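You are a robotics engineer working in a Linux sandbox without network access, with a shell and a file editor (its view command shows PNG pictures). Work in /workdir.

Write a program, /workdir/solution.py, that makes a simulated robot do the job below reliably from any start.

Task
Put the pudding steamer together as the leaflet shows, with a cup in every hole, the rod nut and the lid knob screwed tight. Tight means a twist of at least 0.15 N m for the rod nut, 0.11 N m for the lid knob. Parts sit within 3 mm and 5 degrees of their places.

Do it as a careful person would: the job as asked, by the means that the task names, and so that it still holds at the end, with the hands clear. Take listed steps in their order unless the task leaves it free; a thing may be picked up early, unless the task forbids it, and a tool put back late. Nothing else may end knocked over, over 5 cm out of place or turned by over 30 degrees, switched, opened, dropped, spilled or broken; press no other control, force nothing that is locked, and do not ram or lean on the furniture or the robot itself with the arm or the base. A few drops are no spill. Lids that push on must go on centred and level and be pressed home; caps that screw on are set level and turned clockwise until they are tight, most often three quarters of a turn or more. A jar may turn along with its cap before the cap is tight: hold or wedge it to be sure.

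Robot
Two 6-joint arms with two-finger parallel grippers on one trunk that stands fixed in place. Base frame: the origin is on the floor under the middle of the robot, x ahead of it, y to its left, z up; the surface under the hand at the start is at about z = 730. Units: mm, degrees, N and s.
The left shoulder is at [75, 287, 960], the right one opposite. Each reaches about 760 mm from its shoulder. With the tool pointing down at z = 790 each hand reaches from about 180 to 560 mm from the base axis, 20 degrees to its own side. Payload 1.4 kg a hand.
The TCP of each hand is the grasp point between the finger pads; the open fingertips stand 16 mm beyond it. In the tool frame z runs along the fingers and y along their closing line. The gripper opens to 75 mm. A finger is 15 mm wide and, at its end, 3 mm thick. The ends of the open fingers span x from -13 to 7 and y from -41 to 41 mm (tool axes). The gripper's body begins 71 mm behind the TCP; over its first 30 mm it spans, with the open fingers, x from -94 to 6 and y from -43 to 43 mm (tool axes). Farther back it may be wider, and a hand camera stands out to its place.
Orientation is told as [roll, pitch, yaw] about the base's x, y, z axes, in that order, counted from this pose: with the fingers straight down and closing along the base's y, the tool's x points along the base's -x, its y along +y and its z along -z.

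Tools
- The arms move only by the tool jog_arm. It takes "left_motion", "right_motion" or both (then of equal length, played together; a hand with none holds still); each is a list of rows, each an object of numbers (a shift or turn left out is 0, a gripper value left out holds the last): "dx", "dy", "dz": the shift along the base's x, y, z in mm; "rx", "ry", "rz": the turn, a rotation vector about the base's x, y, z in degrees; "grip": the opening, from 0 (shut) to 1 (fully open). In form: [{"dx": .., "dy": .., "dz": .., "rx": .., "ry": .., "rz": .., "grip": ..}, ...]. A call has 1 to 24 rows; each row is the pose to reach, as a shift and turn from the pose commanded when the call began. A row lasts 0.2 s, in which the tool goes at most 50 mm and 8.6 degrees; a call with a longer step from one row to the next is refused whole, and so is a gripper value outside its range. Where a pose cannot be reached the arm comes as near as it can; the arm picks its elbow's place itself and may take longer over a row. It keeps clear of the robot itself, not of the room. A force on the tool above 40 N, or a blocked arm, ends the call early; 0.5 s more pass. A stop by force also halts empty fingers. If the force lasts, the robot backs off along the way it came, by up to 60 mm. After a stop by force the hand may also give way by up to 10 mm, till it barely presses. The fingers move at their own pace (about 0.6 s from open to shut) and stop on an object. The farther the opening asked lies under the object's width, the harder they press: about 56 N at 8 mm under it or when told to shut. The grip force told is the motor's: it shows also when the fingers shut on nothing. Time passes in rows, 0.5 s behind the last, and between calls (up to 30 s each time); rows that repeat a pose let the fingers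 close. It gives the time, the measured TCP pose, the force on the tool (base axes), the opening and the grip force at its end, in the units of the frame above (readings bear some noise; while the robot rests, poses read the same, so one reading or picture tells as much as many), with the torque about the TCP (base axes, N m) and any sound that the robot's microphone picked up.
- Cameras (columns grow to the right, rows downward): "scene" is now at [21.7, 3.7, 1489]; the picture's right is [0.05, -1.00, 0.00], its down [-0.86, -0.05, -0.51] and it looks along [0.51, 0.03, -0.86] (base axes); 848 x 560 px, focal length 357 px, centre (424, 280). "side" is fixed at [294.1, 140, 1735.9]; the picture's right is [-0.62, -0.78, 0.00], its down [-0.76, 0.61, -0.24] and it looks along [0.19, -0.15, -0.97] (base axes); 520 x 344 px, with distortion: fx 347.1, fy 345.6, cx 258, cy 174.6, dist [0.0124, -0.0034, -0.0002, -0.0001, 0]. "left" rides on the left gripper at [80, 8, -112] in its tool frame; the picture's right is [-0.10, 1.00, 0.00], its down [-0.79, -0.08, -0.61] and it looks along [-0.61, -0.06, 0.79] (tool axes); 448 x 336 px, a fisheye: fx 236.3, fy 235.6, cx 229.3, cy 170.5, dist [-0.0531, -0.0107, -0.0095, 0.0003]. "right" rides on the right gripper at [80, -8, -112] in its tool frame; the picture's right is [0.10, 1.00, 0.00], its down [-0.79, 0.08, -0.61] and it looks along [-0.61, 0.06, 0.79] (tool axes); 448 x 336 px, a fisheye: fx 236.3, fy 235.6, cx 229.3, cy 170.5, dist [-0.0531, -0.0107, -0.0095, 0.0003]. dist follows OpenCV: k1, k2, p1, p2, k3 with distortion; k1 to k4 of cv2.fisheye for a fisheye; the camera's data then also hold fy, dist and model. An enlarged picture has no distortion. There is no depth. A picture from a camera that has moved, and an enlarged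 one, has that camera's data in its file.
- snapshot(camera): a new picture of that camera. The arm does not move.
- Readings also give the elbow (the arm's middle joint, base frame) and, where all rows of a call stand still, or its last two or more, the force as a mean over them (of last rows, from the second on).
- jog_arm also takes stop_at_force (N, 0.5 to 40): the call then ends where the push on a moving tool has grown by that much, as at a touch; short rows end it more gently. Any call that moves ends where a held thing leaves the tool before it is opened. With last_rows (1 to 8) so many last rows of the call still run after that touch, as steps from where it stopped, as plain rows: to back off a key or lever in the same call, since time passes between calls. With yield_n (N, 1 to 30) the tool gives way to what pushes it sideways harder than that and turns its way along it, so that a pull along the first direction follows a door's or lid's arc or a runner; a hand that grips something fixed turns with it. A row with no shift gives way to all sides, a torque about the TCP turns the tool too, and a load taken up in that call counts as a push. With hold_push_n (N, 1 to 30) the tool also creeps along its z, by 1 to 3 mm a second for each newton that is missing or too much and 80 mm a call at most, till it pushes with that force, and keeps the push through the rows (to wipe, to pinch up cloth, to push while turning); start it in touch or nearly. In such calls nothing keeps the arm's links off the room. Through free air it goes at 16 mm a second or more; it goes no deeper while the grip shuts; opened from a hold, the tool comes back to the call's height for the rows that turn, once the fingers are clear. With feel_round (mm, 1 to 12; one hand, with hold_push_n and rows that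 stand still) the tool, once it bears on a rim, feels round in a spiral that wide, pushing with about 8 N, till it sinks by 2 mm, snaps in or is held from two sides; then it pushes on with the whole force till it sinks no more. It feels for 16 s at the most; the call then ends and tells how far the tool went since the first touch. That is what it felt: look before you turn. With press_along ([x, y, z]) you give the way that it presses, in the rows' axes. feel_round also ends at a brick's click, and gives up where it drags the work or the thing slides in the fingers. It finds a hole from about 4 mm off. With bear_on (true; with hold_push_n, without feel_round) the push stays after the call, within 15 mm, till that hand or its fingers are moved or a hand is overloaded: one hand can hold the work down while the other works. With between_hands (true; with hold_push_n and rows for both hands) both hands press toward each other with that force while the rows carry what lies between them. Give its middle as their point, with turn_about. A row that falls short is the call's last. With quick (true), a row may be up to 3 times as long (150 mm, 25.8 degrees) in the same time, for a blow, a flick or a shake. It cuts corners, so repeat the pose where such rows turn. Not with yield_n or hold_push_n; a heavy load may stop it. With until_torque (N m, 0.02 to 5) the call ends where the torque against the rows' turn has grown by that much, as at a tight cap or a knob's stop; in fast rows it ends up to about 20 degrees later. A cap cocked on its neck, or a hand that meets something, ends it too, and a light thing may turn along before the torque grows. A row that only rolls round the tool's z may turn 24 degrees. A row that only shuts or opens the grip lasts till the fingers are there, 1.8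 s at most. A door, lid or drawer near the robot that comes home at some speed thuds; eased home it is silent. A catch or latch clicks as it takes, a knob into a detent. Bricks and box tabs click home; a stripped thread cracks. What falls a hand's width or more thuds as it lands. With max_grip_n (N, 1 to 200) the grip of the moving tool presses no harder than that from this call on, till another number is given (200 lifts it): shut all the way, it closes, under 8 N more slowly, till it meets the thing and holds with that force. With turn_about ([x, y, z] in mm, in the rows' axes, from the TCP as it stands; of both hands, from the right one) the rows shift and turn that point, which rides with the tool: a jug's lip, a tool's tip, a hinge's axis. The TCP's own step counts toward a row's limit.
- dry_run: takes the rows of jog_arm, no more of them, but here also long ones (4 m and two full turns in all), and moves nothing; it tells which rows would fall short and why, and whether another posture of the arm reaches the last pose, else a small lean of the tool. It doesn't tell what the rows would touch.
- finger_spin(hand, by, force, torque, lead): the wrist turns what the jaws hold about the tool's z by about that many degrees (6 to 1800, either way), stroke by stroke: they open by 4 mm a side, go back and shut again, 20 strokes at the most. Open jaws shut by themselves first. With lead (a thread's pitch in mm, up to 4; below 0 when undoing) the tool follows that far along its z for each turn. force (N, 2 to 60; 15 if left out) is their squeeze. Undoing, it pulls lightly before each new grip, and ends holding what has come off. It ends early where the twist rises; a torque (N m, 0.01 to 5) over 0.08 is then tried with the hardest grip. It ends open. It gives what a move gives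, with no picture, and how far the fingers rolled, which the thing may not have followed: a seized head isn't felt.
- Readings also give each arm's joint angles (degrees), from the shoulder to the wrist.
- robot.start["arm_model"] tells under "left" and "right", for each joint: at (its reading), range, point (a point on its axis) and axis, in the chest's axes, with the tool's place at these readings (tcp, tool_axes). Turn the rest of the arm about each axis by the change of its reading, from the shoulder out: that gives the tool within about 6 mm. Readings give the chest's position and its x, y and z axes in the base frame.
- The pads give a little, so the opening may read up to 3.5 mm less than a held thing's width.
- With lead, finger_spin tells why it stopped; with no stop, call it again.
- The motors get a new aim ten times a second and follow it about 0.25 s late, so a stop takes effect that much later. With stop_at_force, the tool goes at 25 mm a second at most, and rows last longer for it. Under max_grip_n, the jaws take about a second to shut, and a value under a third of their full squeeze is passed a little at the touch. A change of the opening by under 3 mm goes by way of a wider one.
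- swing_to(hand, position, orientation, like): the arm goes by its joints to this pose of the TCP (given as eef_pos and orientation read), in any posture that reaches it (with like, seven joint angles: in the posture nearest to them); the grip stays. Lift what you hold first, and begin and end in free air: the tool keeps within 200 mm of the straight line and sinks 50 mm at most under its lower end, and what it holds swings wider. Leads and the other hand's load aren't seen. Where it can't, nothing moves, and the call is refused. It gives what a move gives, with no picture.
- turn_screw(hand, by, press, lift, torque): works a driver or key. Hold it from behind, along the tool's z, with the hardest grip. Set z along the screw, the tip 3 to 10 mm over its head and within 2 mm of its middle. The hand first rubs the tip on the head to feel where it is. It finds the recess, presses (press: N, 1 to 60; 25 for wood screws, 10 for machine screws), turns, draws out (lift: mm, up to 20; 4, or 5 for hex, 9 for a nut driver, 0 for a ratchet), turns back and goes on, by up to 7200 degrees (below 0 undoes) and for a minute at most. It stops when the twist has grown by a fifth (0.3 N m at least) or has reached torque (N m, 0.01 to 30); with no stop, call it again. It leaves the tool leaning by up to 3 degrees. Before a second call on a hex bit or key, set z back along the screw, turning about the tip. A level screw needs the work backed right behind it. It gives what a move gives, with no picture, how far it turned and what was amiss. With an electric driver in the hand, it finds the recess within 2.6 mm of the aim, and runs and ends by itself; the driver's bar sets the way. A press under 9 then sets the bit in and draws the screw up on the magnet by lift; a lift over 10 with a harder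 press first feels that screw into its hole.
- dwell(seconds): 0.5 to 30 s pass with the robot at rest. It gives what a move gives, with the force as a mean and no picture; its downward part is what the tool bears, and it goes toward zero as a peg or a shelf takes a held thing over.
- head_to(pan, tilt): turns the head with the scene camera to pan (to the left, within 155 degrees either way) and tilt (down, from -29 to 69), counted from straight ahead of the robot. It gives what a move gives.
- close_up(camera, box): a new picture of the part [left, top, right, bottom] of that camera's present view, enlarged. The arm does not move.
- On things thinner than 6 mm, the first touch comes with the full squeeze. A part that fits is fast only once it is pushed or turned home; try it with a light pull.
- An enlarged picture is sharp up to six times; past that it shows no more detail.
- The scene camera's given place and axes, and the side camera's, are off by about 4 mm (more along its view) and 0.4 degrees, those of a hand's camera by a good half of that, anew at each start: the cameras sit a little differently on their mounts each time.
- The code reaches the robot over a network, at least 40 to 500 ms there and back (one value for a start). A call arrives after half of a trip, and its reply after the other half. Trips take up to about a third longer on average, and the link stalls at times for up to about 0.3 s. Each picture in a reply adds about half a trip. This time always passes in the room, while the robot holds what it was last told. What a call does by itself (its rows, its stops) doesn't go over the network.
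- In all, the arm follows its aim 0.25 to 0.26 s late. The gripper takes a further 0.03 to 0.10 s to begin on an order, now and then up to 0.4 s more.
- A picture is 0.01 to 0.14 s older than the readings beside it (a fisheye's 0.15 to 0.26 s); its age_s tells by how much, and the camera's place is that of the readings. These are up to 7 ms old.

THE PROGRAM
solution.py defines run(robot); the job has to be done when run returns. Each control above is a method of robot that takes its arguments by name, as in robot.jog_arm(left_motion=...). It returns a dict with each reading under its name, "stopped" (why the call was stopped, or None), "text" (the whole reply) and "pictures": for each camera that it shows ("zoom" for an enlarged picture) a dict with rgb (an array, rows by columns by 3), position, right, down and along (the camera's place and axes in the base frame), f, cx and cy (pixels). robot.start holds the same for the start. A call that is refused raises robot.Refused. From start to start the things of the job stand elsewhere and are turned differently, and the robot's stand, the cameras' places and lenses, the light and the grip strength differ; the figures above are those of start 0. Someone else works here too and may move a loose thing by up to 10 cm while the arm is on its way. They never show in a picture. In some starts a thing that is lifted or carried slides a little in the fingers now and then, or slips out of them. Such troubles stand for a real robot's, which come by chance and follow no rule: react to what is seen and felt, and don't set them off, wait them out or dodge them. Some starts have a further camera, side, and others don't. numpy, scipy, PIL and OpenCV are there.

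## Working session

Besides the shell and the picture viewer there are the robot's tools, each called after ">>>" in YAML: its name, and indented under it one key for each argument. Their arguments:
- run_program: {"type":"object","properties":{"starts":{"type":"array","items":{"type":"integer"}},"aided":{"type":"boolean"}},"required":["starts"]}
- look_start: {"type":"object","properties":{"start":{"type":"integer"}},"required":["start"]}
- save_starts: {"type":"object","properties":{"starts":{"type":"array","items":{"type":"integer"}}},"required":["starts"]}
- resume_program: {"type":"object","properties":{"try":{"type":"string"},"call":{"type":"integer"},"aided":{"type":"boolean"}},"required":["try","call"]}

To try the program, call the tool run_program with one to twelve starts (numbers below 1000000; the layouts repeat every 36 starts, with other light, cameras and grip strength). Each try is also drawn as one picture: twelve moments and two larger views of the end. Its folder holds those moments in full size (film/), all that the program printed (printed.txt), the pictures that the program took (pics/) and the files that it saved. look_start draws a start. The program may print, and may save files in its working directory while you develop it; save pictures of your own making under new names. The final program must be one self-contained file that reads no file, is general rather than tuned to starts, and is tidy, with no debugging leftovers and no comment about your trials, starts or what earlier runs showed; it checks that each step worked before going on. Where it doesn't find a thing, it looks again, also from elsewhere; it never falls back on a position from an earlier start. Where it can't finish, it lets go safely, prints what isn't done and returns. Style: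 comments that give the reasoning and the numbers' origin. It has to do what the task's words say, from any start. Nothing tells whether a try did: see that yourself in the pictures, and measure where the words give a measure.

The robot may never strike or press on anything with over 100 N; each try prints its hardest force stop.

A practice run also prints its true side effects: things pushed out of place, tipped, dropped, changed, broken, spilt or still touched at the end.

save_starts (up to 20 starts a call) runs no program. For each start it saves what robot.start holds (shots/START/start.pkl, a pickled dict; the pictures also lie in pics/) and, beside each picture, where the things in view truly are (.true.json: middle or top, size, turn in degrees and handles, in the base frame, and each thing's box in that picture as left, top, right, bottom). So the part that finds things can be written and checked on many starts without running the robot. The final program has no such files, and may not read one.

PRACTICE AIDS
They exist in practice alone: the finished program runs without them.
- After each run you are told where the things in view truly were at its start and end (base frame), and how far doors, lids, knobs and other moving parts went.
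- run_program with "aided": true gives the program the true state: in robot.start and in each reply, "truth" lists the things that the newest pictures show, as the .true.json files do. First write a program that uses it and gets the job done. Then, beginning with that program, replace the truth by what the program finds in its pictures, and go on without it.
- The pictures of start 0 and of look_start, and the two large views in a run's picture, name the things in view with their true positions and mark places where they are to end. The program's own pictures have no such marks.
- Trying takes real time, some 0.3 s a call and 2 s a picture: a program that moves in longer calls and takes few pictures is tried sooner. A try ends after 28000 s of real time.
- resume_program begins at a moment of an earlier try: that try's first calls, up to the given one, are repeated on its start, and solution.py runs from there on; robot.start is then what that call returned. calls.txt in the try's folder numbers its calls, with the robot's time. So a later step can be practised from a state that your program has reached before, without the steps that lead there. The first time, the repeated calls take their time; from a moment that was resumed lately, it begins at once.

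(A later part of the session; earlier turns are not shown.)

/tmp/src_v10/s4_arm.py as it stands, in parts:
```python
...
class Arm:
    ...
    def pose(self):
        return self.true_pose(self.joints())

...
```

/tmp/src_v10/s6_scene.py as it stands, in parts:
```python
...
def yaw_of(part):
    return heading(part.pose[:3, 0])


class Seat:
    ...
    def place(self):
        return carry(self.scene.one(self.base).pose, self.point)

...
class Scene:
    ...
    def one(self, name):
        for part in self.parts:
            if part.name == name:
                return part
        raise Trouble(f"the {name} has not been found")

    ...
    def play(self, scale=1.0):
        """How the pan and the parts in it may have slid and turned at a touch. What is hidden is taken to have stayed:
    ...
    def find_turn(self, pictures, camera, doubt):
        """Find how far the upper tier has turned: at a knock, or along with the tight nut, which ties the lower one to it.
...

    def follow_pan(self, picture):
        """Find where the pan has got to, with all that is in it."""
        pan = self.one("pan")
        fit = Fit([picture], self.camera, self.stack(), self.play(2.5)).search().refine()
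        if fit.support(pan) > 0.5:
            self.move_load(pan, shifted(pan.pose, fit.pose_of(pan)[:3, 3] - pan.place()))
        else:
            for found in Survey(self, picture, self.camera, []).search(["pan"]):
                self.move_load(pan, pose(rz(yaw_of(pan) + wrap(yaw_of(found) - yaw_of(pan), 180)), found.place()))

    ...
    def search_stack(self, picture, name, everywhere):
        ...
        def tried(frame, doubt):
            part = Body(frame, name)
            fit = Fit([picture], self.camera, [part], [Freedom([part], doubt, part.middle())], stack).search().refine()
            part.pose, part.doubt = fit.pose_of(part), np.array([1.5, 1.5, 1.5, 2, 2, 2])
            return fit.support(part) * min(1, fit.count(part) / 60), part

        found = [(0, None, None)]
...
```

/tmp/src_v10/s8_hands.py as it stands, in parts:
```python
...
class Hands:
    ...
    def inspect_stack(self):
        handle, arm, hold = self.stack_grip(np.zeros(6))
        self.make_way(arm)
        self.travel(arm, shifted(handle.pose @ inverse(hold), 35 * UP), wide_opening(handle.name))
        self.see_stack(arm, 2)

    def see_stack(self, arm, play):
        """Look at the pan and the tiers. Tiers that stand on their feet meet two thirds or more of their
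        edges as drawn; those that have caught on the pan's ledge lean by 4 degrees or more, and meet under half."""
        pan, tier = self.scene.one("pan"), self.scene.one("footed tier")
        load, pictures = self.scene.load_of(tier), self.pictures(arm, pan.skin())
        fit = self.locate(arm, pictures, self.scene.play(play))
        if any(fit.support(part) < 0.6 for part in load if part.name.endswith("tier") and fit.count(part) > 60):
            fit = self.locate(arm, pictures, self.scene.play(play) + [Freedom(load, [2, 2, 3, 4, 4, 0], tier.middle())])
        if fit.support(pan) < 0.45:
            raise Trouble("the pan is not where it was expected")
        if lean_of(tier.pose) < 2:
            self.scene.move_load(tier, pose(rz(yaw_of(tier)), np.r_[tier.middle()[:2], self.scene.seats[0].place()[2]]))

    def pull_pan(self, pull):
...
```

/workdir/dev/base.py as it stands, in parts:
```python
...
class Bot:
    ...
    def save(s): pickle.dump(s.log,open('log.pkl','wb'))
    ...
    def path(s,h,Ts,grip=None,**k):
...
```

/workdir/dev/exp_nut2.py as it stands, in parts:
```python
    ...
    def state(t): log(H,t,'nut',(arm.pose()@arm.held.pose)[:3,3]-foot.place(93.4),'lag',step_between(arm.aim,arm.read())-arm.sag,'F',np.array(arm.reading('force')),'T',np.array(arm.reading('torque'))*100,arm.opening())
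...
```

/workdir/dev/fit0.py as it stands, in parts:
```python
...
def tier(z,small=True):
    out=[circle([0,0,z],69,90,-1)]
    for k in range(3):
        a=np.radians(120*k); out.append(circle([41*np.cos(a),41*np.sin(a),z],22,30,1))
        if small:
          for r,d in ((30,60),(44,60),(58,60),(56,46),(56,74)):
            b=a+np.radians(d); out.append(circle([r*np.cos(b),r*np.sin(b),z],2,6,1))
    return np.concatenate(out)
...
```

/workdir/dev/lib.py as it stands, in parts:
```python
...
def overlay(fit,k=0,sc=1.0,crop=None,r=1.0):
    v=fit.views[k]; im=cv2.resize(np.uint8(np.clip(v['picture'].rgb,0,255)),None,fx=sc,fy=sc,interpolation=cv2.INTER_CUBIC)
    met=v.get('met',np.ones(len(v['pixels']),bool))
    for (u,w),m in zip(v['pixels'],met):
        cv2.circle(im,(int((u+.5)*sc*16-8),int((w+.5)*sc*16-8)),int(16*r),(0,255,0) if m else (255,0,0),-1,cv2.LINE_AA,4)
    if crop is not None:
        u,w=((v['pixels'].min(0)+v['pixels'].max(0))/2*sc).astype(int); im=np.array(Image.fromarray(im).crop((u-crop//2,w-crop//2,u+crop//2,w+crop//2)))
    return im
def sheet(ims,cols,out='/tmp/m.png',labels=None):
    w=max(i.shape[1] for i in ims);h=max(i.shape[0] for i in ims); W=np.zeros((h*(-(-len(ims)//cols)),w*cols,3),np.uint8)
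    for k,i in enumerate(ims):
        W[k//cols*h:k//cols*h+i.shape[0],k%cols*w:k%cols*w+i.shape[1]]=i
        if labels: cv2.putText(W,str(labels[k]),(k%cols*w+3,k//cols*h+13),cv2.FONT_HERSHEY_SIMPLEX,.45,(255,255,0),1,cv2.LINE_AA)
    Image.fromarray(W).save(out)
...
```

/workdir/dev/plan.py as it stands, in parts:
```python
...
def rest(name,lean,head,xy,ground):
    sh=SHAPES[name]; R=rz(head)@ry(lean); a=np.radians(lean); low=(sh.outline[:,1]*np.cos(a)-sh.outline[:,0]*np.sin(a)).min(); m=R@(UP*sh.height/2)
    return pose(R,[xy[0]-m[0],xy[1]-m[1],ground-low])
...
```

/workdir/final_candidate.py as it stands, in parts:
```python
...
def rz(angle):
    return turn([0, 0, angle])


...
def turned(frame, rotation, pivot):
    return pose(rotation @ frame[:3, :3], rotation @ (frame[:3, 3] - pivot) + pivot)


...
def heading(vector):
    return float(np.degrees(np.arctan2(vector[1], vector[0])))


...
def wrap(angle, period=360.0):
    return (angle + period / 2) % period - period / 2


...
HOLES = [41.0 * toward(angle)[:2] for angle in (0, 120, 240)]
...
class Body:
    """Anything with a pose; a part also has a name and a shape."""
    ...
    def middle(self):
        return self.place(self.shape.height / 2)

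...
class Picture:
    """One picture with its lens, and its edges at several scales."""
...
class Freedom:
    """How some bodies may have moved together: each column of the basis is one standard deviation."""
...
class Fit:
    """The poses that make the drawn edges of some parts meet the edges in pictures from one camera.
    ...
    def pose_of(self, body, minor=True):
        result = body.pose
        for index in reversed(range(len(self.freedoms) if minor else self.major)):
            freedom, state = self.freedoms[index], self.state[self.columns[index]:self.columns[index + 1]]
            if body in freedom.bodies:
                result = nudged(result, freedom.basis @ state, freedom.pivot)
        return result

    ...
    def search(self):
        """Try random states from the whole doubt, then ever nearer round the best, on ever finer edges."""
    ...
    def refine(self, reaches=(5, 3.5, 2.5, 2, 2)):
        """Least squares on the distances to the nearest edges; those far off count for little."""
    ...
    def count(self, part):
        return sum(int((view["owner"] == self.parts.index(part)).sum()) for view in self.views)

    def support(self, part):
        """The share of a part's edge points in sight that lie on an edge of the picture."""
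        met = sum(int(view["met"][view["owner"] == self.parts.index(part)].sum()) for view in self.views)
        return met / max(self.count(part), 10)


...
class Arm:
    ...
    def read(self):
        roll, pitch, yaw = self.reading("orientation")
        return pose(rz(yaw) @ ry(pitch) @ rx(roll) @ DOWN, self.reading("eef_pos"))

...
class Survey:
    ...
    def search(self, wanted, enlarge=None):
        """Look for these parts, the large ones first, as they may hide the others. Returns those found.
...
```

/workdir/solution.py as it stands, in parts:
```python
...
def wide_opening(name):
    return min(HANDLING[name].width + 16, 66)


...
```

```bash
cd /workdir/dev; sed -n 60,72p ../src/s6_scene.py; grep -n "self.mount" ../src/s4_arm.py | head -3; cat > /tmp/reg.py <<'E'
import sys; sys.path.insert(0,'/workdir/dev')
from lib import *
import json,glob
def pic(f):
    j=json.load(open(f+'.json')); j['rgb']=np.array(Image.open(f+'.png').convert('RGB')); return Picture(j)
def tcp(f):
    j=json.load(open(f)); s=1 if 'left' in f else -1
    R=np.array([j['right'],j['down'],j['along']]).T
    M=np.array([[-.1*s,1,0],[-.79,-.08*s,-.61],[-.61,-.06*s,.79]]).T
    return np.array(j['position'])-R@M.T@np.array([80,8*s,-112])
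def inspect_pic(d):
    fs=sorted(glob.glob(d+'/pics/*_left.json')+glob.glob(d+'/pics/*_right.json')); T=[tcp(f) for f in fs]; run=0
    for k in range(1,len(fs)):
        low=828<T[k][2]<856 and np.linalg.norm(T[k][:2]-T[k-1][:2])<12
        if low: run+=1
        else:
            if run>=12 and 860<T[k][2]<890: return fs[k][:-5],T[k]
            run=0
class S(Scene):
    def __init__(s,pan,load): s.pan,s.load=pan,load; s.parts=[pan]+load
    def stack(s): return s.parts
    def load_of(s,b): return s.parts if b is s.pan else s.load
def build(xy,py,ty):
    pan=Body(pose(rz(py),[*xy,742]),'pan'); foot=Body(pose(rz(ty),[*xy,744.4]),'footed tier'); flat=Body(pose(rz(ty),[*xy,810.1]),'flat tier')
    cups=[Body(flat.pose@pose(np.eye(3),[*h,2.2-19.8]),'cup') for h in HOLES]+[Body(foot.pose@pose(np.eye(3),[*h,5.9]),'cup') for h in HOLES]
    return pan,[foot,flat,*cups,Body(pose(np.eye(3),[*xy,826.1]),'nut')]
def see(P,cam,sc,play):
    f=Fit(P,cam,sc.parts,[Freedom([cam],[1,1,1,.4,.4,.4],sc.load[-1].place())]+sc.play(play),(),[Freedom([p],p.doubt,p.middle()) for p in sc.parts]).search().refine()
    for p in sc.parts+[cam]: p.pose=f.pose_of(p,minor=False)
    return f
ims=[];labs=[]
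for d in sys.argv[2:]:
    r=inspect_pic(d)
    if not r: print(d,'none'); continue
    f0,t=r; n=int(os.path.basename(f0)[:3]); z=f'{d}/pics/{n+1:03d}_zoom'
    P=[pic(f0),pic(z)]; xy=t[:2]; best=None
    for ty in range(0,120,20):
        pan,load=build(xy,90,ty); cam=Body(P[0].pose)
        f=Fit(P,cam,[pan]+load,[Freedom([cam],[7,7,5,2,2,.01],np.array([*xy,830.])),Freedom(load,[1.5,1.5,0,0,0,8]),Freedom([pan],[0,0,0,0,0,10])]).search().refine()
        s=f.support(pan)+f.support(load[1])+np.mean([f.support(c) for c in load[2:5]])
        if best is None or s>best[0]: best=(s,f,pan,load,cam)
    s,f,pan,load,cam=best; ims.append(overlay(f,1,.7)); labs.append(d[-9:]); out=[]
    ty=heading(f.pose_of(load[1])[:3,0])
    for err in (0,12.6,-12.6):
        pn=Body(f.pose_of(pan),'pan'); ld=[Body(turned(f.pose_of(p),rz(err),f.pose_of(load[0])[:3,3]),p.name) for p in load]; c=Body(f.pose_of(cam)); sc=S(pn,ld)
        see(P,c,sc,2); e1=wrap(yaw_of(ld[1])-ty,120)
        sc.find_turn(P,c,1); see(P,c,sc,1); out.append('%5.1f->old %5.1f new %5.1f'%(err,e1,wrap(yaw_of(ld[1])-ty,120)))
    print(d[-14:],n,'s %.2f'%s,' | '.join(out),flush=True)
sheet(ims,4,sys.argv[1],labs)
E
export OMP_NUM_THREADS=1 OPENBLAS_NUM_THREADS=1
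(timeout 100 python3 /tmp/reg.py /tmp/r1.png ../runs/057_start9028 ../runs/057_start8012 ../runs/057_start11047 ../runs/056_start4003 ../runs/056_start5009 ../runs/052_start31 > /tmp/r1.txt 2>&1 &
timeout 100 python3 /tmp/reg.py /tmp/r2.png ../runs/056_start6018 ../runs/056_start7031 ../runs/055_start* > /tmp/r2.txt 2>&1; wait); cat /tmp/r1.txt /tmp/r2.txt
```

```text
    def vacate(self):
        self.part, self.done = None, False


class Scene:
    def __init__(self, link):
        self.link, self.camera, self.board = link, None, None
        self.parts = []  # all that are at rest; a part in the fingers is not among them
        self.clutter = None  # where other things stand beside the board
        self.seats = [Seat(self, *step) for step in LEAFLET]
        self.ruled_out = []  # names and places of parts that the head seemed to see, and a hand did not
        self.last_held = None  # the name of the part that was picked up last
53:        self.mount = inverse(self.aim) @ Picture(link.readings["pictures"][name]).pose  # the camera, in the tool's axes
/057_start9028 678 s 2.09   0.0->old   0.7 new   0.7 |  12.6->old   0.9 new   0.8 | -12.6->old   0.6 new   0.6
/057_start8012 626 s 2.31   0.0->old  -0.2 new  -0.2 |  12.6->old  -0.0 new  -0.1 | -12.6->old  -0.3 new  -0.3
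../runs/057_start11047 none
../runs/056_start4003 none
../runs/056_start5009 none
ns/052_start31 697 s 2.42   0.0->old   0.0 new   0.0 |  12.6->old   0.1 new   0.1 | -12.6->old  -0.1 new  -0.1
../runs/056_start6018 none
/056_start7031 662 s 2.25   0.0->old  -0.1 new  -0.1 |  12.6->old   0.1 new   0.0 | -12.6->old  -0.3 new  -0.2
/055_start1006 611 s 1.87   0.0->old  -0.1 new  -0.2 |  12.6->old   0.0 new  -0.0 | -12.6->old  -0.3 new  -0.2
/055_start2001 585 s 2.05   0.0->old  -0.0 new  -0.0 |  12.6->old   0.1 new   0.1 | -12.6->old  -0.1 new  -0.1
/055_start3002 645 s 1.94   0.0->old  -0.8 new  -0.8 |  12.6->old  -0.8 new  -0.7 | -12.6->old  -0.9 new  -1.0
ns/055_start35 767 s 2.21   0.0->old   0.4 new   0.5 |  12.6->old   0.1 new   0.5 | -12.6->old   0.0 new   0.3
```

```bash
cd /workdir/dev; python3 - <<'E'
s=open('/tmp/reg.py').read()
a=s.index("    for err in (0,12.6"); b=s.index("    print(d[-14:]")
s=s[:a]+'''    py=heading(f.pose_of(pan)[:3,0])
    for err in (0,12.6,-12.6,25):
        pn=Body(turned(f.pose_of(pan),rz(err),f.pose_of(pan)[:3,3]),'pan'); ld=[Body(f.pose_of(p),p.name) for p in load]; c=Body(f.pose_of(cam)); sc=S(pn,ld)
        see(P,c,sc,2); e1=wrap(yaw_of(pn)-py,180)
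        trials=[]
        for angle in range(-90,90,5):
            b=Body(turned(pn.pose,rz(angle),pn.place()),'pan')
            g=Fit(P,c,[b],[Freedom([b],[1,1,0,0,0,2])],ld[:2]).search().refine((3,2))
            trials.append((g.support(b),g.support(b)*g.count(b),angle+2*g.state[-1]))
        top=max(trials); top2=max(trials,key=lambda t:t[1]); rest=max(t for t in trials if abs(wrap(t[2]-top[2],180))>5)
        out.append('%5.1f old %5.1f new %5.1f/%5.1f (%.2f v %.2f)'%(err,e1,wrap(yaw_of(pn)+top[2]-py,180),wrap(yaw_of(pn)+top2[2]-py,180),top[0],rest[0]))
'''+s[b:]
open('/tmp/reg2.py','w').write(s)
E
export OMP_NUM_THREADS=1 OPENBLAS_NUM_THREADS=1
(timeout 100 python3 /tmp/reg2.py /tmp/r1.png ../runs/057_start9028 ../runs/057_start8012 ../runs/052_start3[123]  ../runs/051* > /tmp/r1.txt 2>&1 &
timeout 100 python3 /tmp/reg2.py /tmp/r2.png ../runs/056_start7031 ../runs/055_start* ../runs/050* > /tmp/r2.txt 2>&1; wait); cat /tmp/r1.txt /tmp/r2.txt
python3 - <<'E'
from PIL import Image, ImageDraw
d='/workdir/runs/057_start9028/pics/'
ids=['114_left','128_left','133_left','137_left','146_left','151_left','167_left','176_left','234_right','279_right','336_left','415_right']
im=Image.new('RGB',(448*4,336*3))
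for i,n in enumerate(ids):
    p=Image.open(d+n+'.png').convert('RGB'); ImageDraw.Draw(p).text((4,4),n,fill=(255,255,0)); im.paste(p,((i%4)*448,(i//4)*336))
im.save('/tmp/m9028c.png')
E
```

```text
/057_start9028 678 s 2.09   0.0 old  -0.1 new  -0.2/ -0.0 (0.75 v 0.64) |  12.6 old  12.3 new  -0.1/ -0.1 (0.76 v 0.64) | -12.6 old -12.4 new   0.0/ -0.1 (0.75 v 0.64) |  25.0 old  23.4 new  -0.0/ -0.0 (0.76 v 0.65)
/057_start8012 626 s 2.30   0.0 old   0.0 new -62.5/ -0.0 (0.77 v 0.73) |  12.6 old  12.1 new -62.4/ -0.1 (0.77 v 0.73) | -12.6 old -12.5 new -62.4/ -0.1 (0.77 v 0.73) |  25.0 old  23.1 new -62.5/  0.0 (0.77 v 0.73)
ns/052_start31 697 s 2.41   0.0 old  -0.0 new  -0.1/ -0.1 (0.79 v 0.64) |  12.6 old  12.9 new  -0.2/ -0.2 (0.79 v 0.66) | -12.6 old -12.5 new   0.0/  0.0 (0.79 v 0.64) |  25.0 old  23.3 new   0.1/ -0.1 (0.79 v 0.63)
ns/052_start32 674 s 2.04   0.0 old  -0.1 new  -0.1/ -0.1 (0.69 v 0.69) |  12.6 old  12.5 new   0.0/ -0.3 (0.68 v 0.67) | -12.6 old -11.2 new  -0.2/ -0.2 (0.69 v 0.68) |  25.0 old  24.7 new  -0.1/ -0.1 (0.69 v 0.69)
../runs/052_start33 none
../runs/051_start28 none
ns/051_start29 567 s 2.00   0.0 old   1.2 new   1.4/  1.2 (0.89 v 0.69) |  12.6 old  12.5 new   1.5/  1.3 (0.88 v 0.68) | -12.6 old -13.8 new   1.5/  1.4 (0.89 v 0.68) |  25.0 old  24.7 new   1.3/  1.3 (0.89 v 0.68)
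../runs/051_start30 none
../runs/051_start31 none
/056_start7031 662 s 2.25   0.0 old  -0.0 new   0.1/ -0.2 (0.80 v 0.74) |  12.6 old  11.9 new   0.1/ -0.1 (0.80 v 0.75) | -12.6 old -12.9 new  -0.3/ -0.3 (0.81 v 0.75) |  25.0 old  24.2 new  -0.0/ -0.0 (0.80 v 0.75)
/055_start1006 611 s 1.87   0.0 old  -0.1 new  -0.2/ -0.6 (0.69 v 0.67) |  12.6 old  12.8 new   0.1/ -0.4 (0.69 v 0.66) | -12.6 old -11.5 new  -0.3/ -0.3 (0.69 v 0.64) |  25.0 old  25.2 new  -0.6/ -0.6 (0.70 v 0.66)
/055_start2001 585 s 2.03   0.0 old  -0.2 new  -0.4/ -0.4 (0.78 v 0.74) |  12.6 old  12.2 new  -0.3/ -0.3 (0.78 v 0.74) | -12.6 old -12.5 new  -0.3/ -0.3 (0.78 v 0.74) |  25.0 old  24.4 new  -0.4/ -0.4 (0.79 v 0.74)
/055_start3002 645 s 2.19   0.0 old  -0.1 new -53.0/ -0.2 (0.73 v 0.72) |  12.6 old  12.6 new -52.8/ -0.0 (0.74 v 0.70) | -12.6 old -13.6 new -52.9/ -0.1 (0.74 v 0.68) |  25.0 old  24.1 new -53.1/ -0.2 (0.73 v 0.72)
ns/055_start35 767 s 2.21   0.0 old  -0.0 new  -0.4/ -0.4 (0.78 v 0.75) |  12.6 old  12.8 new -62.7/ -0.1 (0.76 v 0.75) | -12.6 old -12.8 new   0.3/  0.3 (0.78 v 0.75) |  25.0 old  24.8 new  -0.6/ -0.6 (0.79 v 0.76)
../runs/050_start24 none
ns/050_start25 679 s 1.84   0.0 old  -0.3 new   9.6/  9.6 (0.82 v 0.65) |  12.6 old  10.0 new   9.7/  9.7 (0.82 v 0.65) | -12.6 old -13.9 new  10.0/  9.7 (0.83 v 0.66) |  25.0 old  25.2 new   9.9/  9.6 (0.82 v 0.65)
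ns/050_start26 654 s 2.21   0.0 old  -0.2 new  -0.4/ -0.4 (0.84 v 0.64) |  12.6 old  12.7 new  -0.5/ -0.5 (0.84 v 0.64) | -12.6 old -12.7 new  -0.2/ -0.2 (0.82 v 0.64) |  25.0 old  23.4 new  -0.4/ -0.4 (0.84 v 0.65)
ns/050_start27 592 s 2.27   0.0 old  -0.0 new  -0.8/ -0.8 (0.84 v 0.79) |  12.6 old  11.2 new   0.1/  0.1 (0.84 v 0.78) | -12.6 old -12.8 new   0.2/ -0.1 (0.83 v 0.78) |  25.0 old  23.9 new   0.0/  0.0 (0.84 v 0.80)
```

View /tmp/m9028c.png

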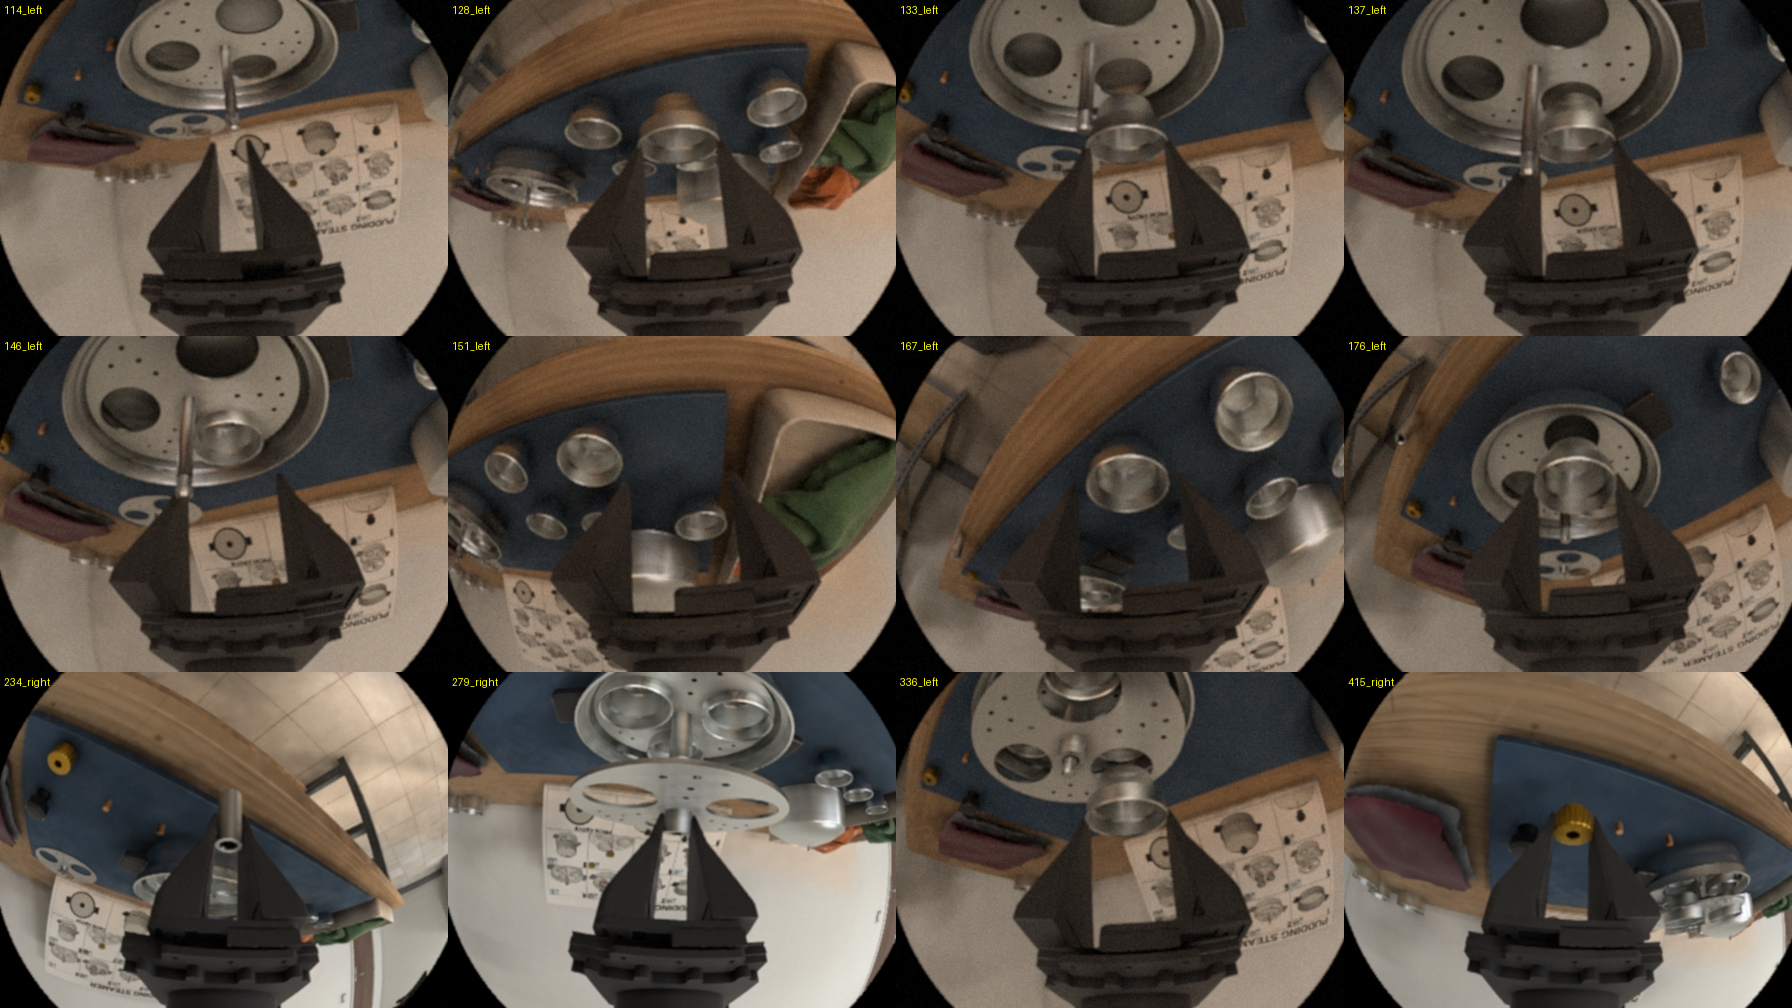

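```bash
cd /workdir; python3 - <<'E'
p='src/s6_scene.py'; s=open(p).read()
old='    def follow_pan(self, picture):\n'
new='''    def find_handles(self, pictures, camera):
        """Find the pan's turn by a wide search: its dark handles show faintly on the board, so a wrong turn can last through
        the narrow ones. A handle has a fifth or more of the pan's edges in sight; a gain of under a twentieth is chance."""
        pan, trials = self.one("pan"), {}
        for angle in range(-45, 50, 5):
            trial = Body(turned(pan.pose, rz(angle), pan.place()), "pan")
            fit = Fit(pictures, camera, [trial], [Freedom([trial], [1, 1, 0, 0, 0, 2])], self.stack()[1:]).search().refine((3, 2))
            trials[angle] = (fit.support(trial) * fit.count(trial), angle + 2 * fit.state[-1])
        met, angle = max(trials.values())
        if met > 1.05 * trials[0][0]:
            pan.pose = turned(pan.pose, rz(angle), pan.place())

'''+old
assert s.count(old)==1; open(p,'w').write(s.replace(old,new))
p='src/s8_hands.py'; s=open(p).read()
old='''wide_opening(handle.name))
        self.see_stack(arm, 2)
'''
new='''wide_opening(handle.name))
        fit = self.see_stack(arm, 2)
        self.scene.find_handles(fit.pictures, Body(fit.pose_of(fit.camera)))
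'''
assert s.count(old)==1; s=s.replace(old,new)
old='''np.r_[tier.middle()[:2], self.scene.seats[0].place()[2]]))
'''
assert s.count(old)==1; s=s.replace(old,old+'        return fit\n'); open(p,'w').write(s)
s=open('/tmp/reg.py').read()
a=s.index("    for err in (0,12.6"); b=s.index("    print(d[-14:]")
s=s[:a]+'''    py=heading(f.pose_of(pan)[:3,0])
    for err in (0,5,12.6,-12.6):
        pn=Body(turned(f.pose_of(pan),rz(err),f.pose_of(pan)[:3,3]),'pan'); ld=[Body(f.pose_of(p),p.name) for p in load]; c=Body(f.pose_of(cam)); sc=S(pn,ld)
        see(P,c,sc,2); e1=wrap(yaw_of(pn)-py,180); t0=time.time(); sc.find_handles(P,c)
        out.append('%5.1f old %5.1f new %5.1f'%(err,e1,wrap(yaw_of(pn)-py,180)))
    out.append('%.1fs'%(time.time()-t0))
'''+s[b:]
open('/tmp/reg3.py','w').write(s)
E
cd dev; export OMP_NUM_THREADS=1 OPENBLAS_NUM_THREADS=1
(timeout 70 python3 /tmp/reg3.py /tmp/r1.png ../runs/057_start9028 ../runs/057_start8012 ../runs/052_start3[12]  ../runs/051_start29 ../runs/050_start25 > /tmp/r1.txt 2>&1 &
timeout 70 python3 /tmp/reg3.py /tmp/r2.png ../runs/056_start7031 ../runs/055_start* ../runs/050_start2[67] > /tmp/r2.txt 2>&1; wait); cat /tmp/r1.txt /tmp/r2.txt; cd ..; python3 dev/build.py; python3 -c "import solution"; diff solution.py /tmp/built_v10.py
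```

```text
/057_start9028 678 s 2.09   0.0 old  -0.1 new  -0.1 |   5.0 old   0.4 new   0.4 |  12.6 old  12.3 new   0.0 | -12.6 old -12.5 new   0.0 | 0.3s
/057_start8012 626 s 2.31   0.0 old   0.1 new   0.1 |   5.0 old   0.4 new   0.4 |  12.6 old  12.1 new   0.1 | -12.6 old -12.5 new   0.0 | 0.3s
ns/052_start31 697 s 2.42   0.0 old  -0.0 new  -0.0 |   5.0 old   0.3 new   0.3 |  12.6 old  12.9 new  -0.1 | -12.6 old -12.8 new  -0.1 | 0.3s
ns/052_start32 674 s 2.07   0.0 old  -0.1 new  -0.1 |   5.0 old   4.8 new   4.8 |  12.6 old  12.5 new  -0.5 | -12.6 old -11.2 new  -0.2 | 0.3s
ns/051_start29 567 s 1.69   0.0 old   0.1 new -12.5 |   5.0 old   8.8 new -12.7 |  12.6 old  11.1 new -12.4 | -12.6 old -12.5 new -12.5 | 0.3s
ns/050_start25 679 s 1.79   0.0 old  -1.1 new  -1.1 |   5.0 old   5.1 new  -5.1 |  12.6 old  16.0 new  -4.9 | -12.6 old -13.2 new  -4.7 | 0.3s
/056_start7031 662 s 2.25   0.0 old  -0.0 new  -0.0 |   5.0 old   5.1 new   5.1 |  12.6 old  11.9 new  -0.1 | -12.6 old -12.7 new  -0.1 | 0.3s
/055_start1006 611 s 1.88   0.0 old  -0.1 new  -0.1 |   5.0 old   4.7 new  -1.5 |  12.6 old  13.3 new  -1.6 | -12.6 old -11.7 new  -1.6 | 0.3s
/055_start2001 585 s 2.01   0.0 old   0.9 new   0.9 |   5.0 old   1.5 new   1.5 |  12.6 old  11.6 new   0.8 | -12.6 old -13.3 new   0.8 | 0.3s
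/055_start3002 645 s 1.91   0.0 old   1.2 new   1.2 |   5.0 old   1.6 new   1.6 |  12.6 old  12.8 new   1.4 | -12.6 old -13.0 new   1.4 | 0.3s
ns/055_start35 767 s 2.22   0.0 old   0.2 new   0.2 |   5.0 old   2.6 new   2.6 |  12.6 old  12.8 new   0.2 | -12.6 old -12.9 new   0.5 | 0.3s
ns/050_start26 654 s 2.21   0.0 old  -0.1 new  -0.1 |   5.0 old   3.8 new   3.8 |  12.6 old  12.7 new  -0.5 | -12.6 old -12.7 new  -0.2 | 0.3s
ns/050_start27 592 s 2.27   0.0 old  -0.0 new  -0.0 |   5.0 old   0.7 new   0.7 |  12.6 old  11.2 new  -0.5 | -12.6 old -12.9 new   0.1 | 0.3s
unused arg edges_from frame
unused arg edges_from eye
undefined set()
2365 lines; longest 149
1287,1298d1286
<     def find_handles(self, pictures, camera):
<         """Find the pan's turn by a wide search: its dark handles show faintly on the board, so a wrong turn can last through
<         the narrow ones. A handle has a fifth or more of the pan's edges in sight; a gain of under a twentieth is chance."""
<         pan, trials = self.one("pan"), {}
<         for angle in range(-45, 50, 5):
<             trial = Body(turned(pan.pose, rz(angle), pan.place()), "pan")
<             fit = Fit(pictures, camera, [trial], [Freedom([trial], [1, 1, 0, 0, 0, 2])], self.stack()[1:]).search().refine((3, 2))
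<             trials[angle] = (fit.support(trial) * fit.count(trial), angle + 2 * fit.state[-1])
<         met, angle = max(trials.values())
<         if met > 1.05 * trials[0][0]:
<             pan.pose = turned(pan.pose, rz(angle), pan.place())
< 
2144,2145c2132
<         fit = self.see_stack(arm, 2)
<         self.scene.find_handles(fit.pictures, Body(fit.pose_of(fit.camera)))
---
>         self.see_stack(arm, 2)
2159d2145
<         return fit
```

View /tmp/r1.png

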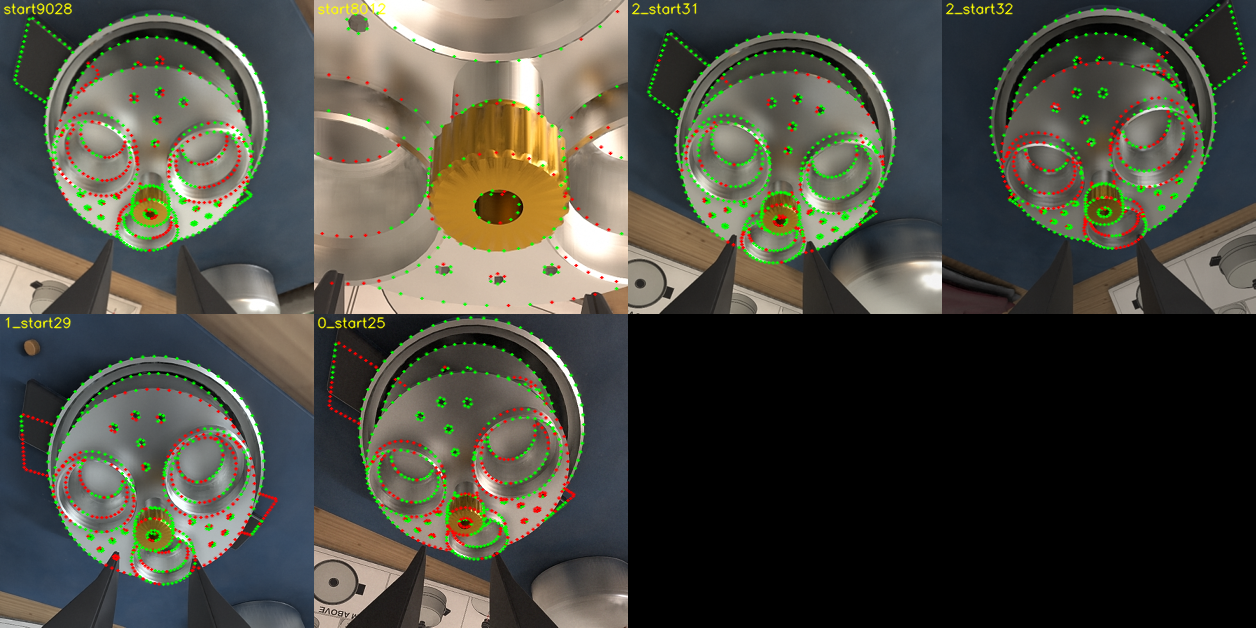

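```bash
cd /workdir; python3 - <<'E'
p='src/s6_scene.py'; s=open(p).read()
old='''        the narrow ones. A handle has a fifth or more of the pan's edges in sight; a gain of under a twentieth is chance."""'''
new='''        the narrow ones. A far turn has to meet 5 % more edges than the nearest, as grain alone gives a few either way."""'''
assert old in s; s=s.replace(old,new)
old='''        if met > 1.05 * trials[0][0]:
            pan.pose = turned(pan.pose, rz(angle), pan.place())
'''
new='''        pan.pose = turned(pan.pose, rz(angle if met > 1.05 * trials[0][0] else trials[0][1]), pan.place())
'''
assert old in s; open(p,'w').write(s.replace(old,new))
E
cd dev; export OMP_NUM_THREADS=1 OPENBLAS_NUM_THREADS=1
(timeout 40 python3 /tmp/reg3.py /tmp/r1.png ../runs/057_start9028 ../runs/052_start32 > /tmp/r1.txt 2>&1 &
timeout 40 python3 /tmp/reg3.py /tmp/r2.png ../runs/056_start7031 ../runs/050_start26 > /tmp/r2.txt 2>&1; wait); cat /tmp/r1.txt /tmp/r2.txt; cd ..; python3 dev/build.py; python3 -c "import solution; print(solution.Scene.find_handles)"; cp solution.py /tmp/built_v11.py; diff solution.py /tmp/built_v10.py
```

```text
/057_start9028 678 s 2.09   0.0 old  -0.1 new  -0.0 |   5.0 old   0.4 new   0.2 |  12.6 old  12.3 new   0.0 | -12.6 old -12.5 new   0.0 | 0.3s
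ns/052_start32 674 s 2.02   0.0 old  -0.1 new  -0.1 |   5.0 old   4.8 new   0.2 |  12.6 old  12.5 new  -0.3 | -12.6 old -11.2 new  -0.8 | 0.2s
/056_start7031 662 s 2.25   0.0 old  -0.0 new  -0.0 |   5.0 old   5.1 new   0.1 |  12.6 old  11.9 new  -0.1 | -12.6 old -12.7 new  -0.1 | 0.3s
ns/050_start26 654 s 2.20   0.0 old  -0.2 new  -0.1 |   5.0 old   3.8 new  -0.0 |  12.6 old  12.8 new  -0.5 | -12.6 old -12.7 new  -0.5 | 0.2s
unused arg edges_from frame
unused arg edges_from eye
undefined set()
2364 lines; longest 149
<function Scene.find_handles at 0x7f7f1eae8d60>
1287,1297d1286
<     def find_handles(self, pictures, camera):
<         """Find the pan's turn by a wide search: its dark handles show faintly on the board, so a wrong turn can last through
<         the narrow ones. A far turn has to meet 5 % more edges than the nearest, as grain alone gives a few either way."""
<         pan, trials = self.one("pan"), {}
<         for angle in range(-45, 50, 5):
<             trial = Body(turned(pan.pose, rz(angle), pan.place()), "pan")
<             fit = Fit(pictures, camera, [trial], [Freedom([trial], [1, 1, 0, 0, 0, 2])], self.stack()[1:]).search().refine((3, 2))
<             trials[angle] = (fit.support(trial) * fit.count(trial), angle + 2 * fit.state[-1])
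<         met, angle = max(trials.values())
<         pan.pose = turned(pan.pose, rz(angle if met > 1.05 * trials[0][0] else trials[0][1]), pan.place())
< 
2143,2144c2132
<         fit = self.see_stack(arm, 2)
<         self.scene.find_handles(fit.pictures, Body(fit.pose_of(fit.camera)))
---
>         self.see_stack(arm, 2)
2158d2145
<         return fit
```

>>> run_program:
  starts: [9028,12003,13005,14022]

```text
start 9028: the program ran to its end; ended at 1397 s after 868 calls; force stops 0; side effects: none; picture: runs/058_start9028/film.png
truly, at the start (base frame, mm): steamer pan middle [640.0, 30.0, 765.0], turned -90.0 degrees; footed tier middle [473.0, 40.0, 788.0], turned -90.0 degrees; spacer tube middle [360.0, -100.0, 750.0], turned -132.0 degrees; flat tier middle [698.0, -205.0, 750.0], turned -85.0 degrees; pudding cup middle [432.0, 313.0, 758.0], turned 90.0 degrees; pudding cup middle [402.0, 238.0, 758.0], turned 21.0 degrees; pudding cup middle [422.0, 156.0, 758.0], turned 130.0 degrees; pudding cup middle [521.0, 328.0, 758.0], turned -25.0 degrees; pudding cup middle [513.0, 232.0, 758.0], turned 90.0 degrees; pudding cup middle [509.0, 158.0, 758.0], turned -41.0 degrees; domed lid middle [645.0, 252.0, 791.0], turned 90.0 degrees; rod nut middle [414.0, -227.0, 751.0], turned -24.0 degrees; lid knob middle [493.0, -68.0, 756.0], turned 119.0 degrees; steamer board middle [565.0, 30.0, 741.0], turned -90.0 degrees
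truly, at the end (base frame, mm): steamer pan middle [492.0, -23.0, 765.0], turned -93.0 degrees; footed tier middle [493.0, -24.0, 791.0], turned 150.0 degrees; spacer tube middle [493.0, -23.0, 790.0], turned 105.0 degrees; flat tier middle [492.0, -24.0, 818.0], turned 148.0 degrees; pudding cup middle [533.0, -24.0, 766.0], turned -75.0 degrees; pudding cup middle [471.0, -59.0, 766.0], turned -109.0 degrees; pudding cup middle [472.0, 11.0, 766.0], turned -13.0 degrees; pudding cup middle [533.0, -25.0, 809.0], turned 158.0 degrees; pudding cup middle [470.0, -58.0, 809.0], turned -55.0 degrees; pudding cup middle [472.0, 12.0, 809.0], turned 149.0 degrees; domed lid middle [492.0, -24.0, 825.0], turned 41.0 degrees; rod nut middle [493.0, -24.0, 836.0], turned -126.0 degrees; lid knob middle [492.0, -24.0, 878.0], turned 136.0 degrees; green t-shirt middle [536.0, 490.0, 760.0], its own corners (two of the hem, then the upper outer ends) [[557.0, 535.0, 736.0], [522.0, 483.0, 761.0], [625.0, 579.0, 736.0], [453.0, 520.0, 735.0]], the middle of its top edge [633.0, 410.0, 737.0], 20% lying open; folded maroon t-shirt middle [585.0, -423.0, 761.0], turned -89.0 degrees; folded grey t-shirt middle [593.0, -418.0, 740.0], turned -91.0 degrees
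The steamer is put together.

start 12003: the program ran to its end; ended at 1471 s after 874 calls; force stops 0; side effects: none; picture: runs/058_start12003/film.png
truly, at the start (base frame, mm): steamer pan middle [577.0, -65.0, 765.0], turned -89.0 degrees; footed tier middle [410.0, -57.0, 788.0], turned -89.0 degrees; spacer tube middle [463.0, -230.0, 762.0], turned 35.0 degrees; flat tier middle [580.0, -287.0, 750.0], turned -89.0 degrees; pudding cup middle [365.0, 215.0, 758.0], turned 91.0 degrees; pudding cup middle [366.0, 134.0, 758.0], turned 91.0 degrees; pudding cup middle [367.0, 53.0, 758.0], turned 91.0 degrees; pudding cup middle [446.0, 216.0, 758.0], turned 91.0 degrees; pudding cup middle [447.0, 135.0, 758.0], turned 91.0 degrees; pudding cup middle [448.0, 54.0, 758.0], turned 91.0 degrees; domed lid middle [579.0, 157.0, 791.0], turned 91.0 degrees; rod nut middle [404.0, -334.0, 751.0], turned -121.0 degrees; lid knob middle [320.0, -212.0, 745.0], turned -115.0 degrees; green t-shirt middle [436.0, 390.0, 760.0], its own corners (two of the hem, then the upper outer ends) [[457.0, 435.0, 736.0], [423.0, 383.0, 761.0], [525.0, 479.0, 736.0], [353.0, 420.0, 735.0]], the middle of its top edge [533.0, 310.0, 737.0], 20% lying open; steamer board middle [502.0, -66.0, 741.0], turned -89.0 degrees; wash tray middle [562.0, 390.0, 755.0], turned -90.0 degrees
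truly, at the end (base frame, mm): steamer pan middle [498.0, -79.0, 765.0], turned -103.0 degrees; footed tier middle [498.0, -80.0, 791.0], turned 81.0 degrees; spacer tube middle [498.0, -79.0, 790.0], turned -135.0 degrees; flat tier middle [498.0, -79.0, 818.0], turned 79.0 degrees; pudding cup middle [513.0, -119.0, 766.0], turned -123.0 degrees; pudding cup middle [458.0, -72.0, 809.0], turned -120.0 degrees; pudding cup middle [523.0, -47.0, 766.0], turned -111.0 degrees; pudding cup middle [511.0, -117.0, 809.0], turned -111.0 degrees; pudding cup middle [524.0, -48.0, 809.0], turned -118.0 degrees; pudding cup middle [457.0, -73.0, 766.0], turned -121.0 degrees; domed lid middle [498.0, -80.0, 825.0], turned 55.0 degrees; lid knob middle [498.0, -80.0, 878.0], turned -28.0 degrees; green t-shirt middle [436.0, 390.0, 760.0], its own corners (two of the hem, then the upper outer ends) [[457.0, 435.0, 736.0], [423.0, 383.0, 761.0], [525.0, 479.0, 736.0], [353.0, 420.0, 735.0]], the middle of its top edge [533.0, 310.0, 737.0], 20% lying open; folded maroon t-shirt middle [485.0, -523.0, 761.0], turned -89.0 degrees; folded grey t-shirt middle [493.0, -518.0, 740.0], turned -91.0 degrees; wash tray middle [562.0, 390.0, 755.0], turned -90.0 degrees
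Setback: the pan is not where it was expected.
The steamer is put together.

start 13005: the program ran to its end; ended at 1414 s after 935 calls; force stops 0; side effects: none; picture: runs/058_start13005/film.png
truly, at the start (base frame, mm): steamer pan middle [546.0, 38.0, 765.0], turned -89.0 degrees; footed tier middle [379.0, 46.0, 788.0], turned -89.0 degrees; spacer tube middle [333.0, -65.0, 762.0], turned -110.0 degrees; flat tier middle [482.0, -165.0, 750.0], turned -73.0 degrees; pudding cup middle [335.0, 319.0, 758.0], turned 91.0 degrees; pudding cup middle [346.0, 233.0, 758.0], turned -8.0 degrees; pudding cup middle [337.0, 157.0, 758.0], turned 91.0 degrees; pudding cup middle [416.0, 320.0, 758.0], turned 91.0 degrees; pudding cup middle [417.0, 239.0, 758.0], turned 91.0 degrees; pudding cup middle [418.0, 158.0, 758.0], turned 91.0 degrees; domed lid middle [589.0, 245.0, 791.0], turned 6.0 degrees; rod nut middle [267.0, -30.0, 739.0], turned 81.0 degrees; lid knob middle [634.0, -156.0, 756.0], turned 87.0 degrees; steamer board middle [471.0, 37.0, 741.0], turned -89.0 degrees; green t-shirt middle [436.0, 490.0, 760.0], its own corners (two of the hem, then the upper outer ends) [[457.0, 535.0, 736.0], [423.0, 483.0, 761.0], [525.0, 579.0, 736.0], [353.0, 520.0, 735.0]], the middle of its top edge [533.0, 410.0, 737.0], 20% lying open; folded maroon t-shirt middle [485.0, -423.0, 761.0], turned -89.0 degrees
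truly, at the end (base frame, mm): steamer pan middle [500.0, 37.0, 765.0], turned -92.0 degrees; footed tier middle [500.0, 36.0, 791.0], turned -150.0 degrees; flat tier middle [500.0, 36.0, 818.0], turned -148.0 degrees; pudding cup middle [521.0, 0.0, 766.0], turned -3.0 degrees; pudding cup middle [520.0, 72.0, 766.0], turned -99.0 degrees; pudding cup middle [459.0, 35.0, 766.0], turned -35.0 degrees; pudding cup middle [459.0, 35.0, 809.0], turned -23.0 degrees; pudding cup middle [522.0, 1.0, 809.0], turned 29.0 degrees; domed lid middle [500.0, 36.0, 825.0], turned -57.0 degrees; rod nut middle [500.0, 36.0, 836.0], turned 62.0 degrees; lid knob middle [500.0, 36.0, 878.0], turned 119.0 degrees; green t-shirt middle [436.0, 490.0, 760.0], its own corners (two of the hem, then the upper outer ends) [[457.0, 535.0, 736.0], [423.0, 483.0, 761.0], [525.0, 579.0, 736.0], [353.0, 520.0, 735.0]], the middle of its top edge [533.0, 410.0, 737.0], 20% lying open; folded maroon t-shirt middle [485.0, -423.0, 761.0], turned -89.0 degrees; folded grey t-shirt middle [493.0, -418.0, 740.0], turned -91.0 degrees; wash tray middle [562.0, 490.0, 755.0], turned -90.0 degrees
Setback: the cup is not where it was expected: 3% of its edges are seen.
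Setback: the knob is not where it was expected: 42% of its edges are seen.
The steamer is put together.

start 14022: the program ran to its end; ended at 1530 s after 979 calls; force stops 0; side effects: none; picture: runs/058_start14022/film.png
truly, at the start (base frame, mm): steamer pan middle [540.0, 30.0, 765.0], turned -90.0 degrees; footed tier middle [373.0, 40.0, 788.0], turned -90.0 degrees; spacer tube middle [366.0, -80.0, 762.0], turned -159.0 degrees; flat tier middle [457.0, -202.0, 750.0], turned -93.0 degrees; pudding cup middle [277.0, 320.0, 752.0], turned 69.0 degrees; pudding cup middle [338.0, 243.0, 758.0], turned -8.0 degrees; pudding cup middle [270.0, 156.0, 751.0], turned -141.0 degrees; pudding cup middle [413.0, 313.0, 758.0], turned 90.0 degrees; pudding cup middle [413.0, 232.0, 758.0], turned 90.0 degrees; pudding cup middle [413.0, 151.0, 758.0], turned 90.0 degrees; domed lid middle [545.0, 252.0, 791.0], turned 90.0 degrees; rod nut middle [602.0, -259.0, 751.0], turned 115.0 degrees; lid knob middle [296.0, -286.0, 756.0], turned 35.0 degrees; steamer board middle [465.0, 30.0, 741.0], turned -90.0 degrees; folded maroon t-shirt middle [485.0, -423.0, 761.0], turned -89.0 degrees; folded grey t-shirt middle [493.0, -418.0, 740.0], turned -91.0 degrees
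truly, at the end (base frame, mm): steamer pan middle [513.0, 42.0, 765.0], turned -90.0 degrees; footed tier middle [513.0, 41.0, 791.0], turned -90.0 degrees; spacer tube middle [512.0, 42.0, 790.0], turned -152.0 degrees; flat tier middle [513.0, 42.0, 818.0], turned -90.0 degrees; pudding cup middle [494.0, 7.0, 809.0], turned 91.0 degrees; pudding cup middle [554.0, 40.0, 766.0], turned -19.0 degrees; pudding cup middle [552.0, 42.0, 809.0], turned 170.0 degrees; pudding cup middle [492.0, 75.0, 766.0], turned 50.0 degrees; pudding cup middle [492.0, 4.0, 766.0], turned 13.0 degrees; pudding cup middle [492.0, 77.0, 809.0], turned 74.0 degrees; domed lid middle [513.0, 42.0, 825.0], turned 97.0 degrees; rod nut middle [513.0, 41.0, 836.0], turned 153.0 degrees; lid knob middle [513.0, 42.0, 878.0], turned 94.0 degrees; green t-shirt middle [436.0, 490.0, 760.0], its own corners (two of the hem, then the upper outer ends) [[457.0, 535.0, 736.0], [423.0, 483.0, 761.0], [525.0, 579.0, 736.0], [353.0, 520.0, 735.0]], the middle of its top edge [533.0, 410.0, 737.0], 20% lying open; folded maroon t-shirt middle [485.0, -423.0, 761.0], turned -89.0 degrees; folded grey t-shirt middle [493.0, -418.0, 740.0], turned -91.0 degrees
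Setback: the flat tier has left the fingers.
Setback: the right arm stopped: stopped in row 1 (right hand): the held thing left the tool; the commanded pose is now the measured one.
Setback: the right hand's camera does not show what was expected.
Setback: the left hand is held up 13 mm from its goal.
The steamer is put together.
```

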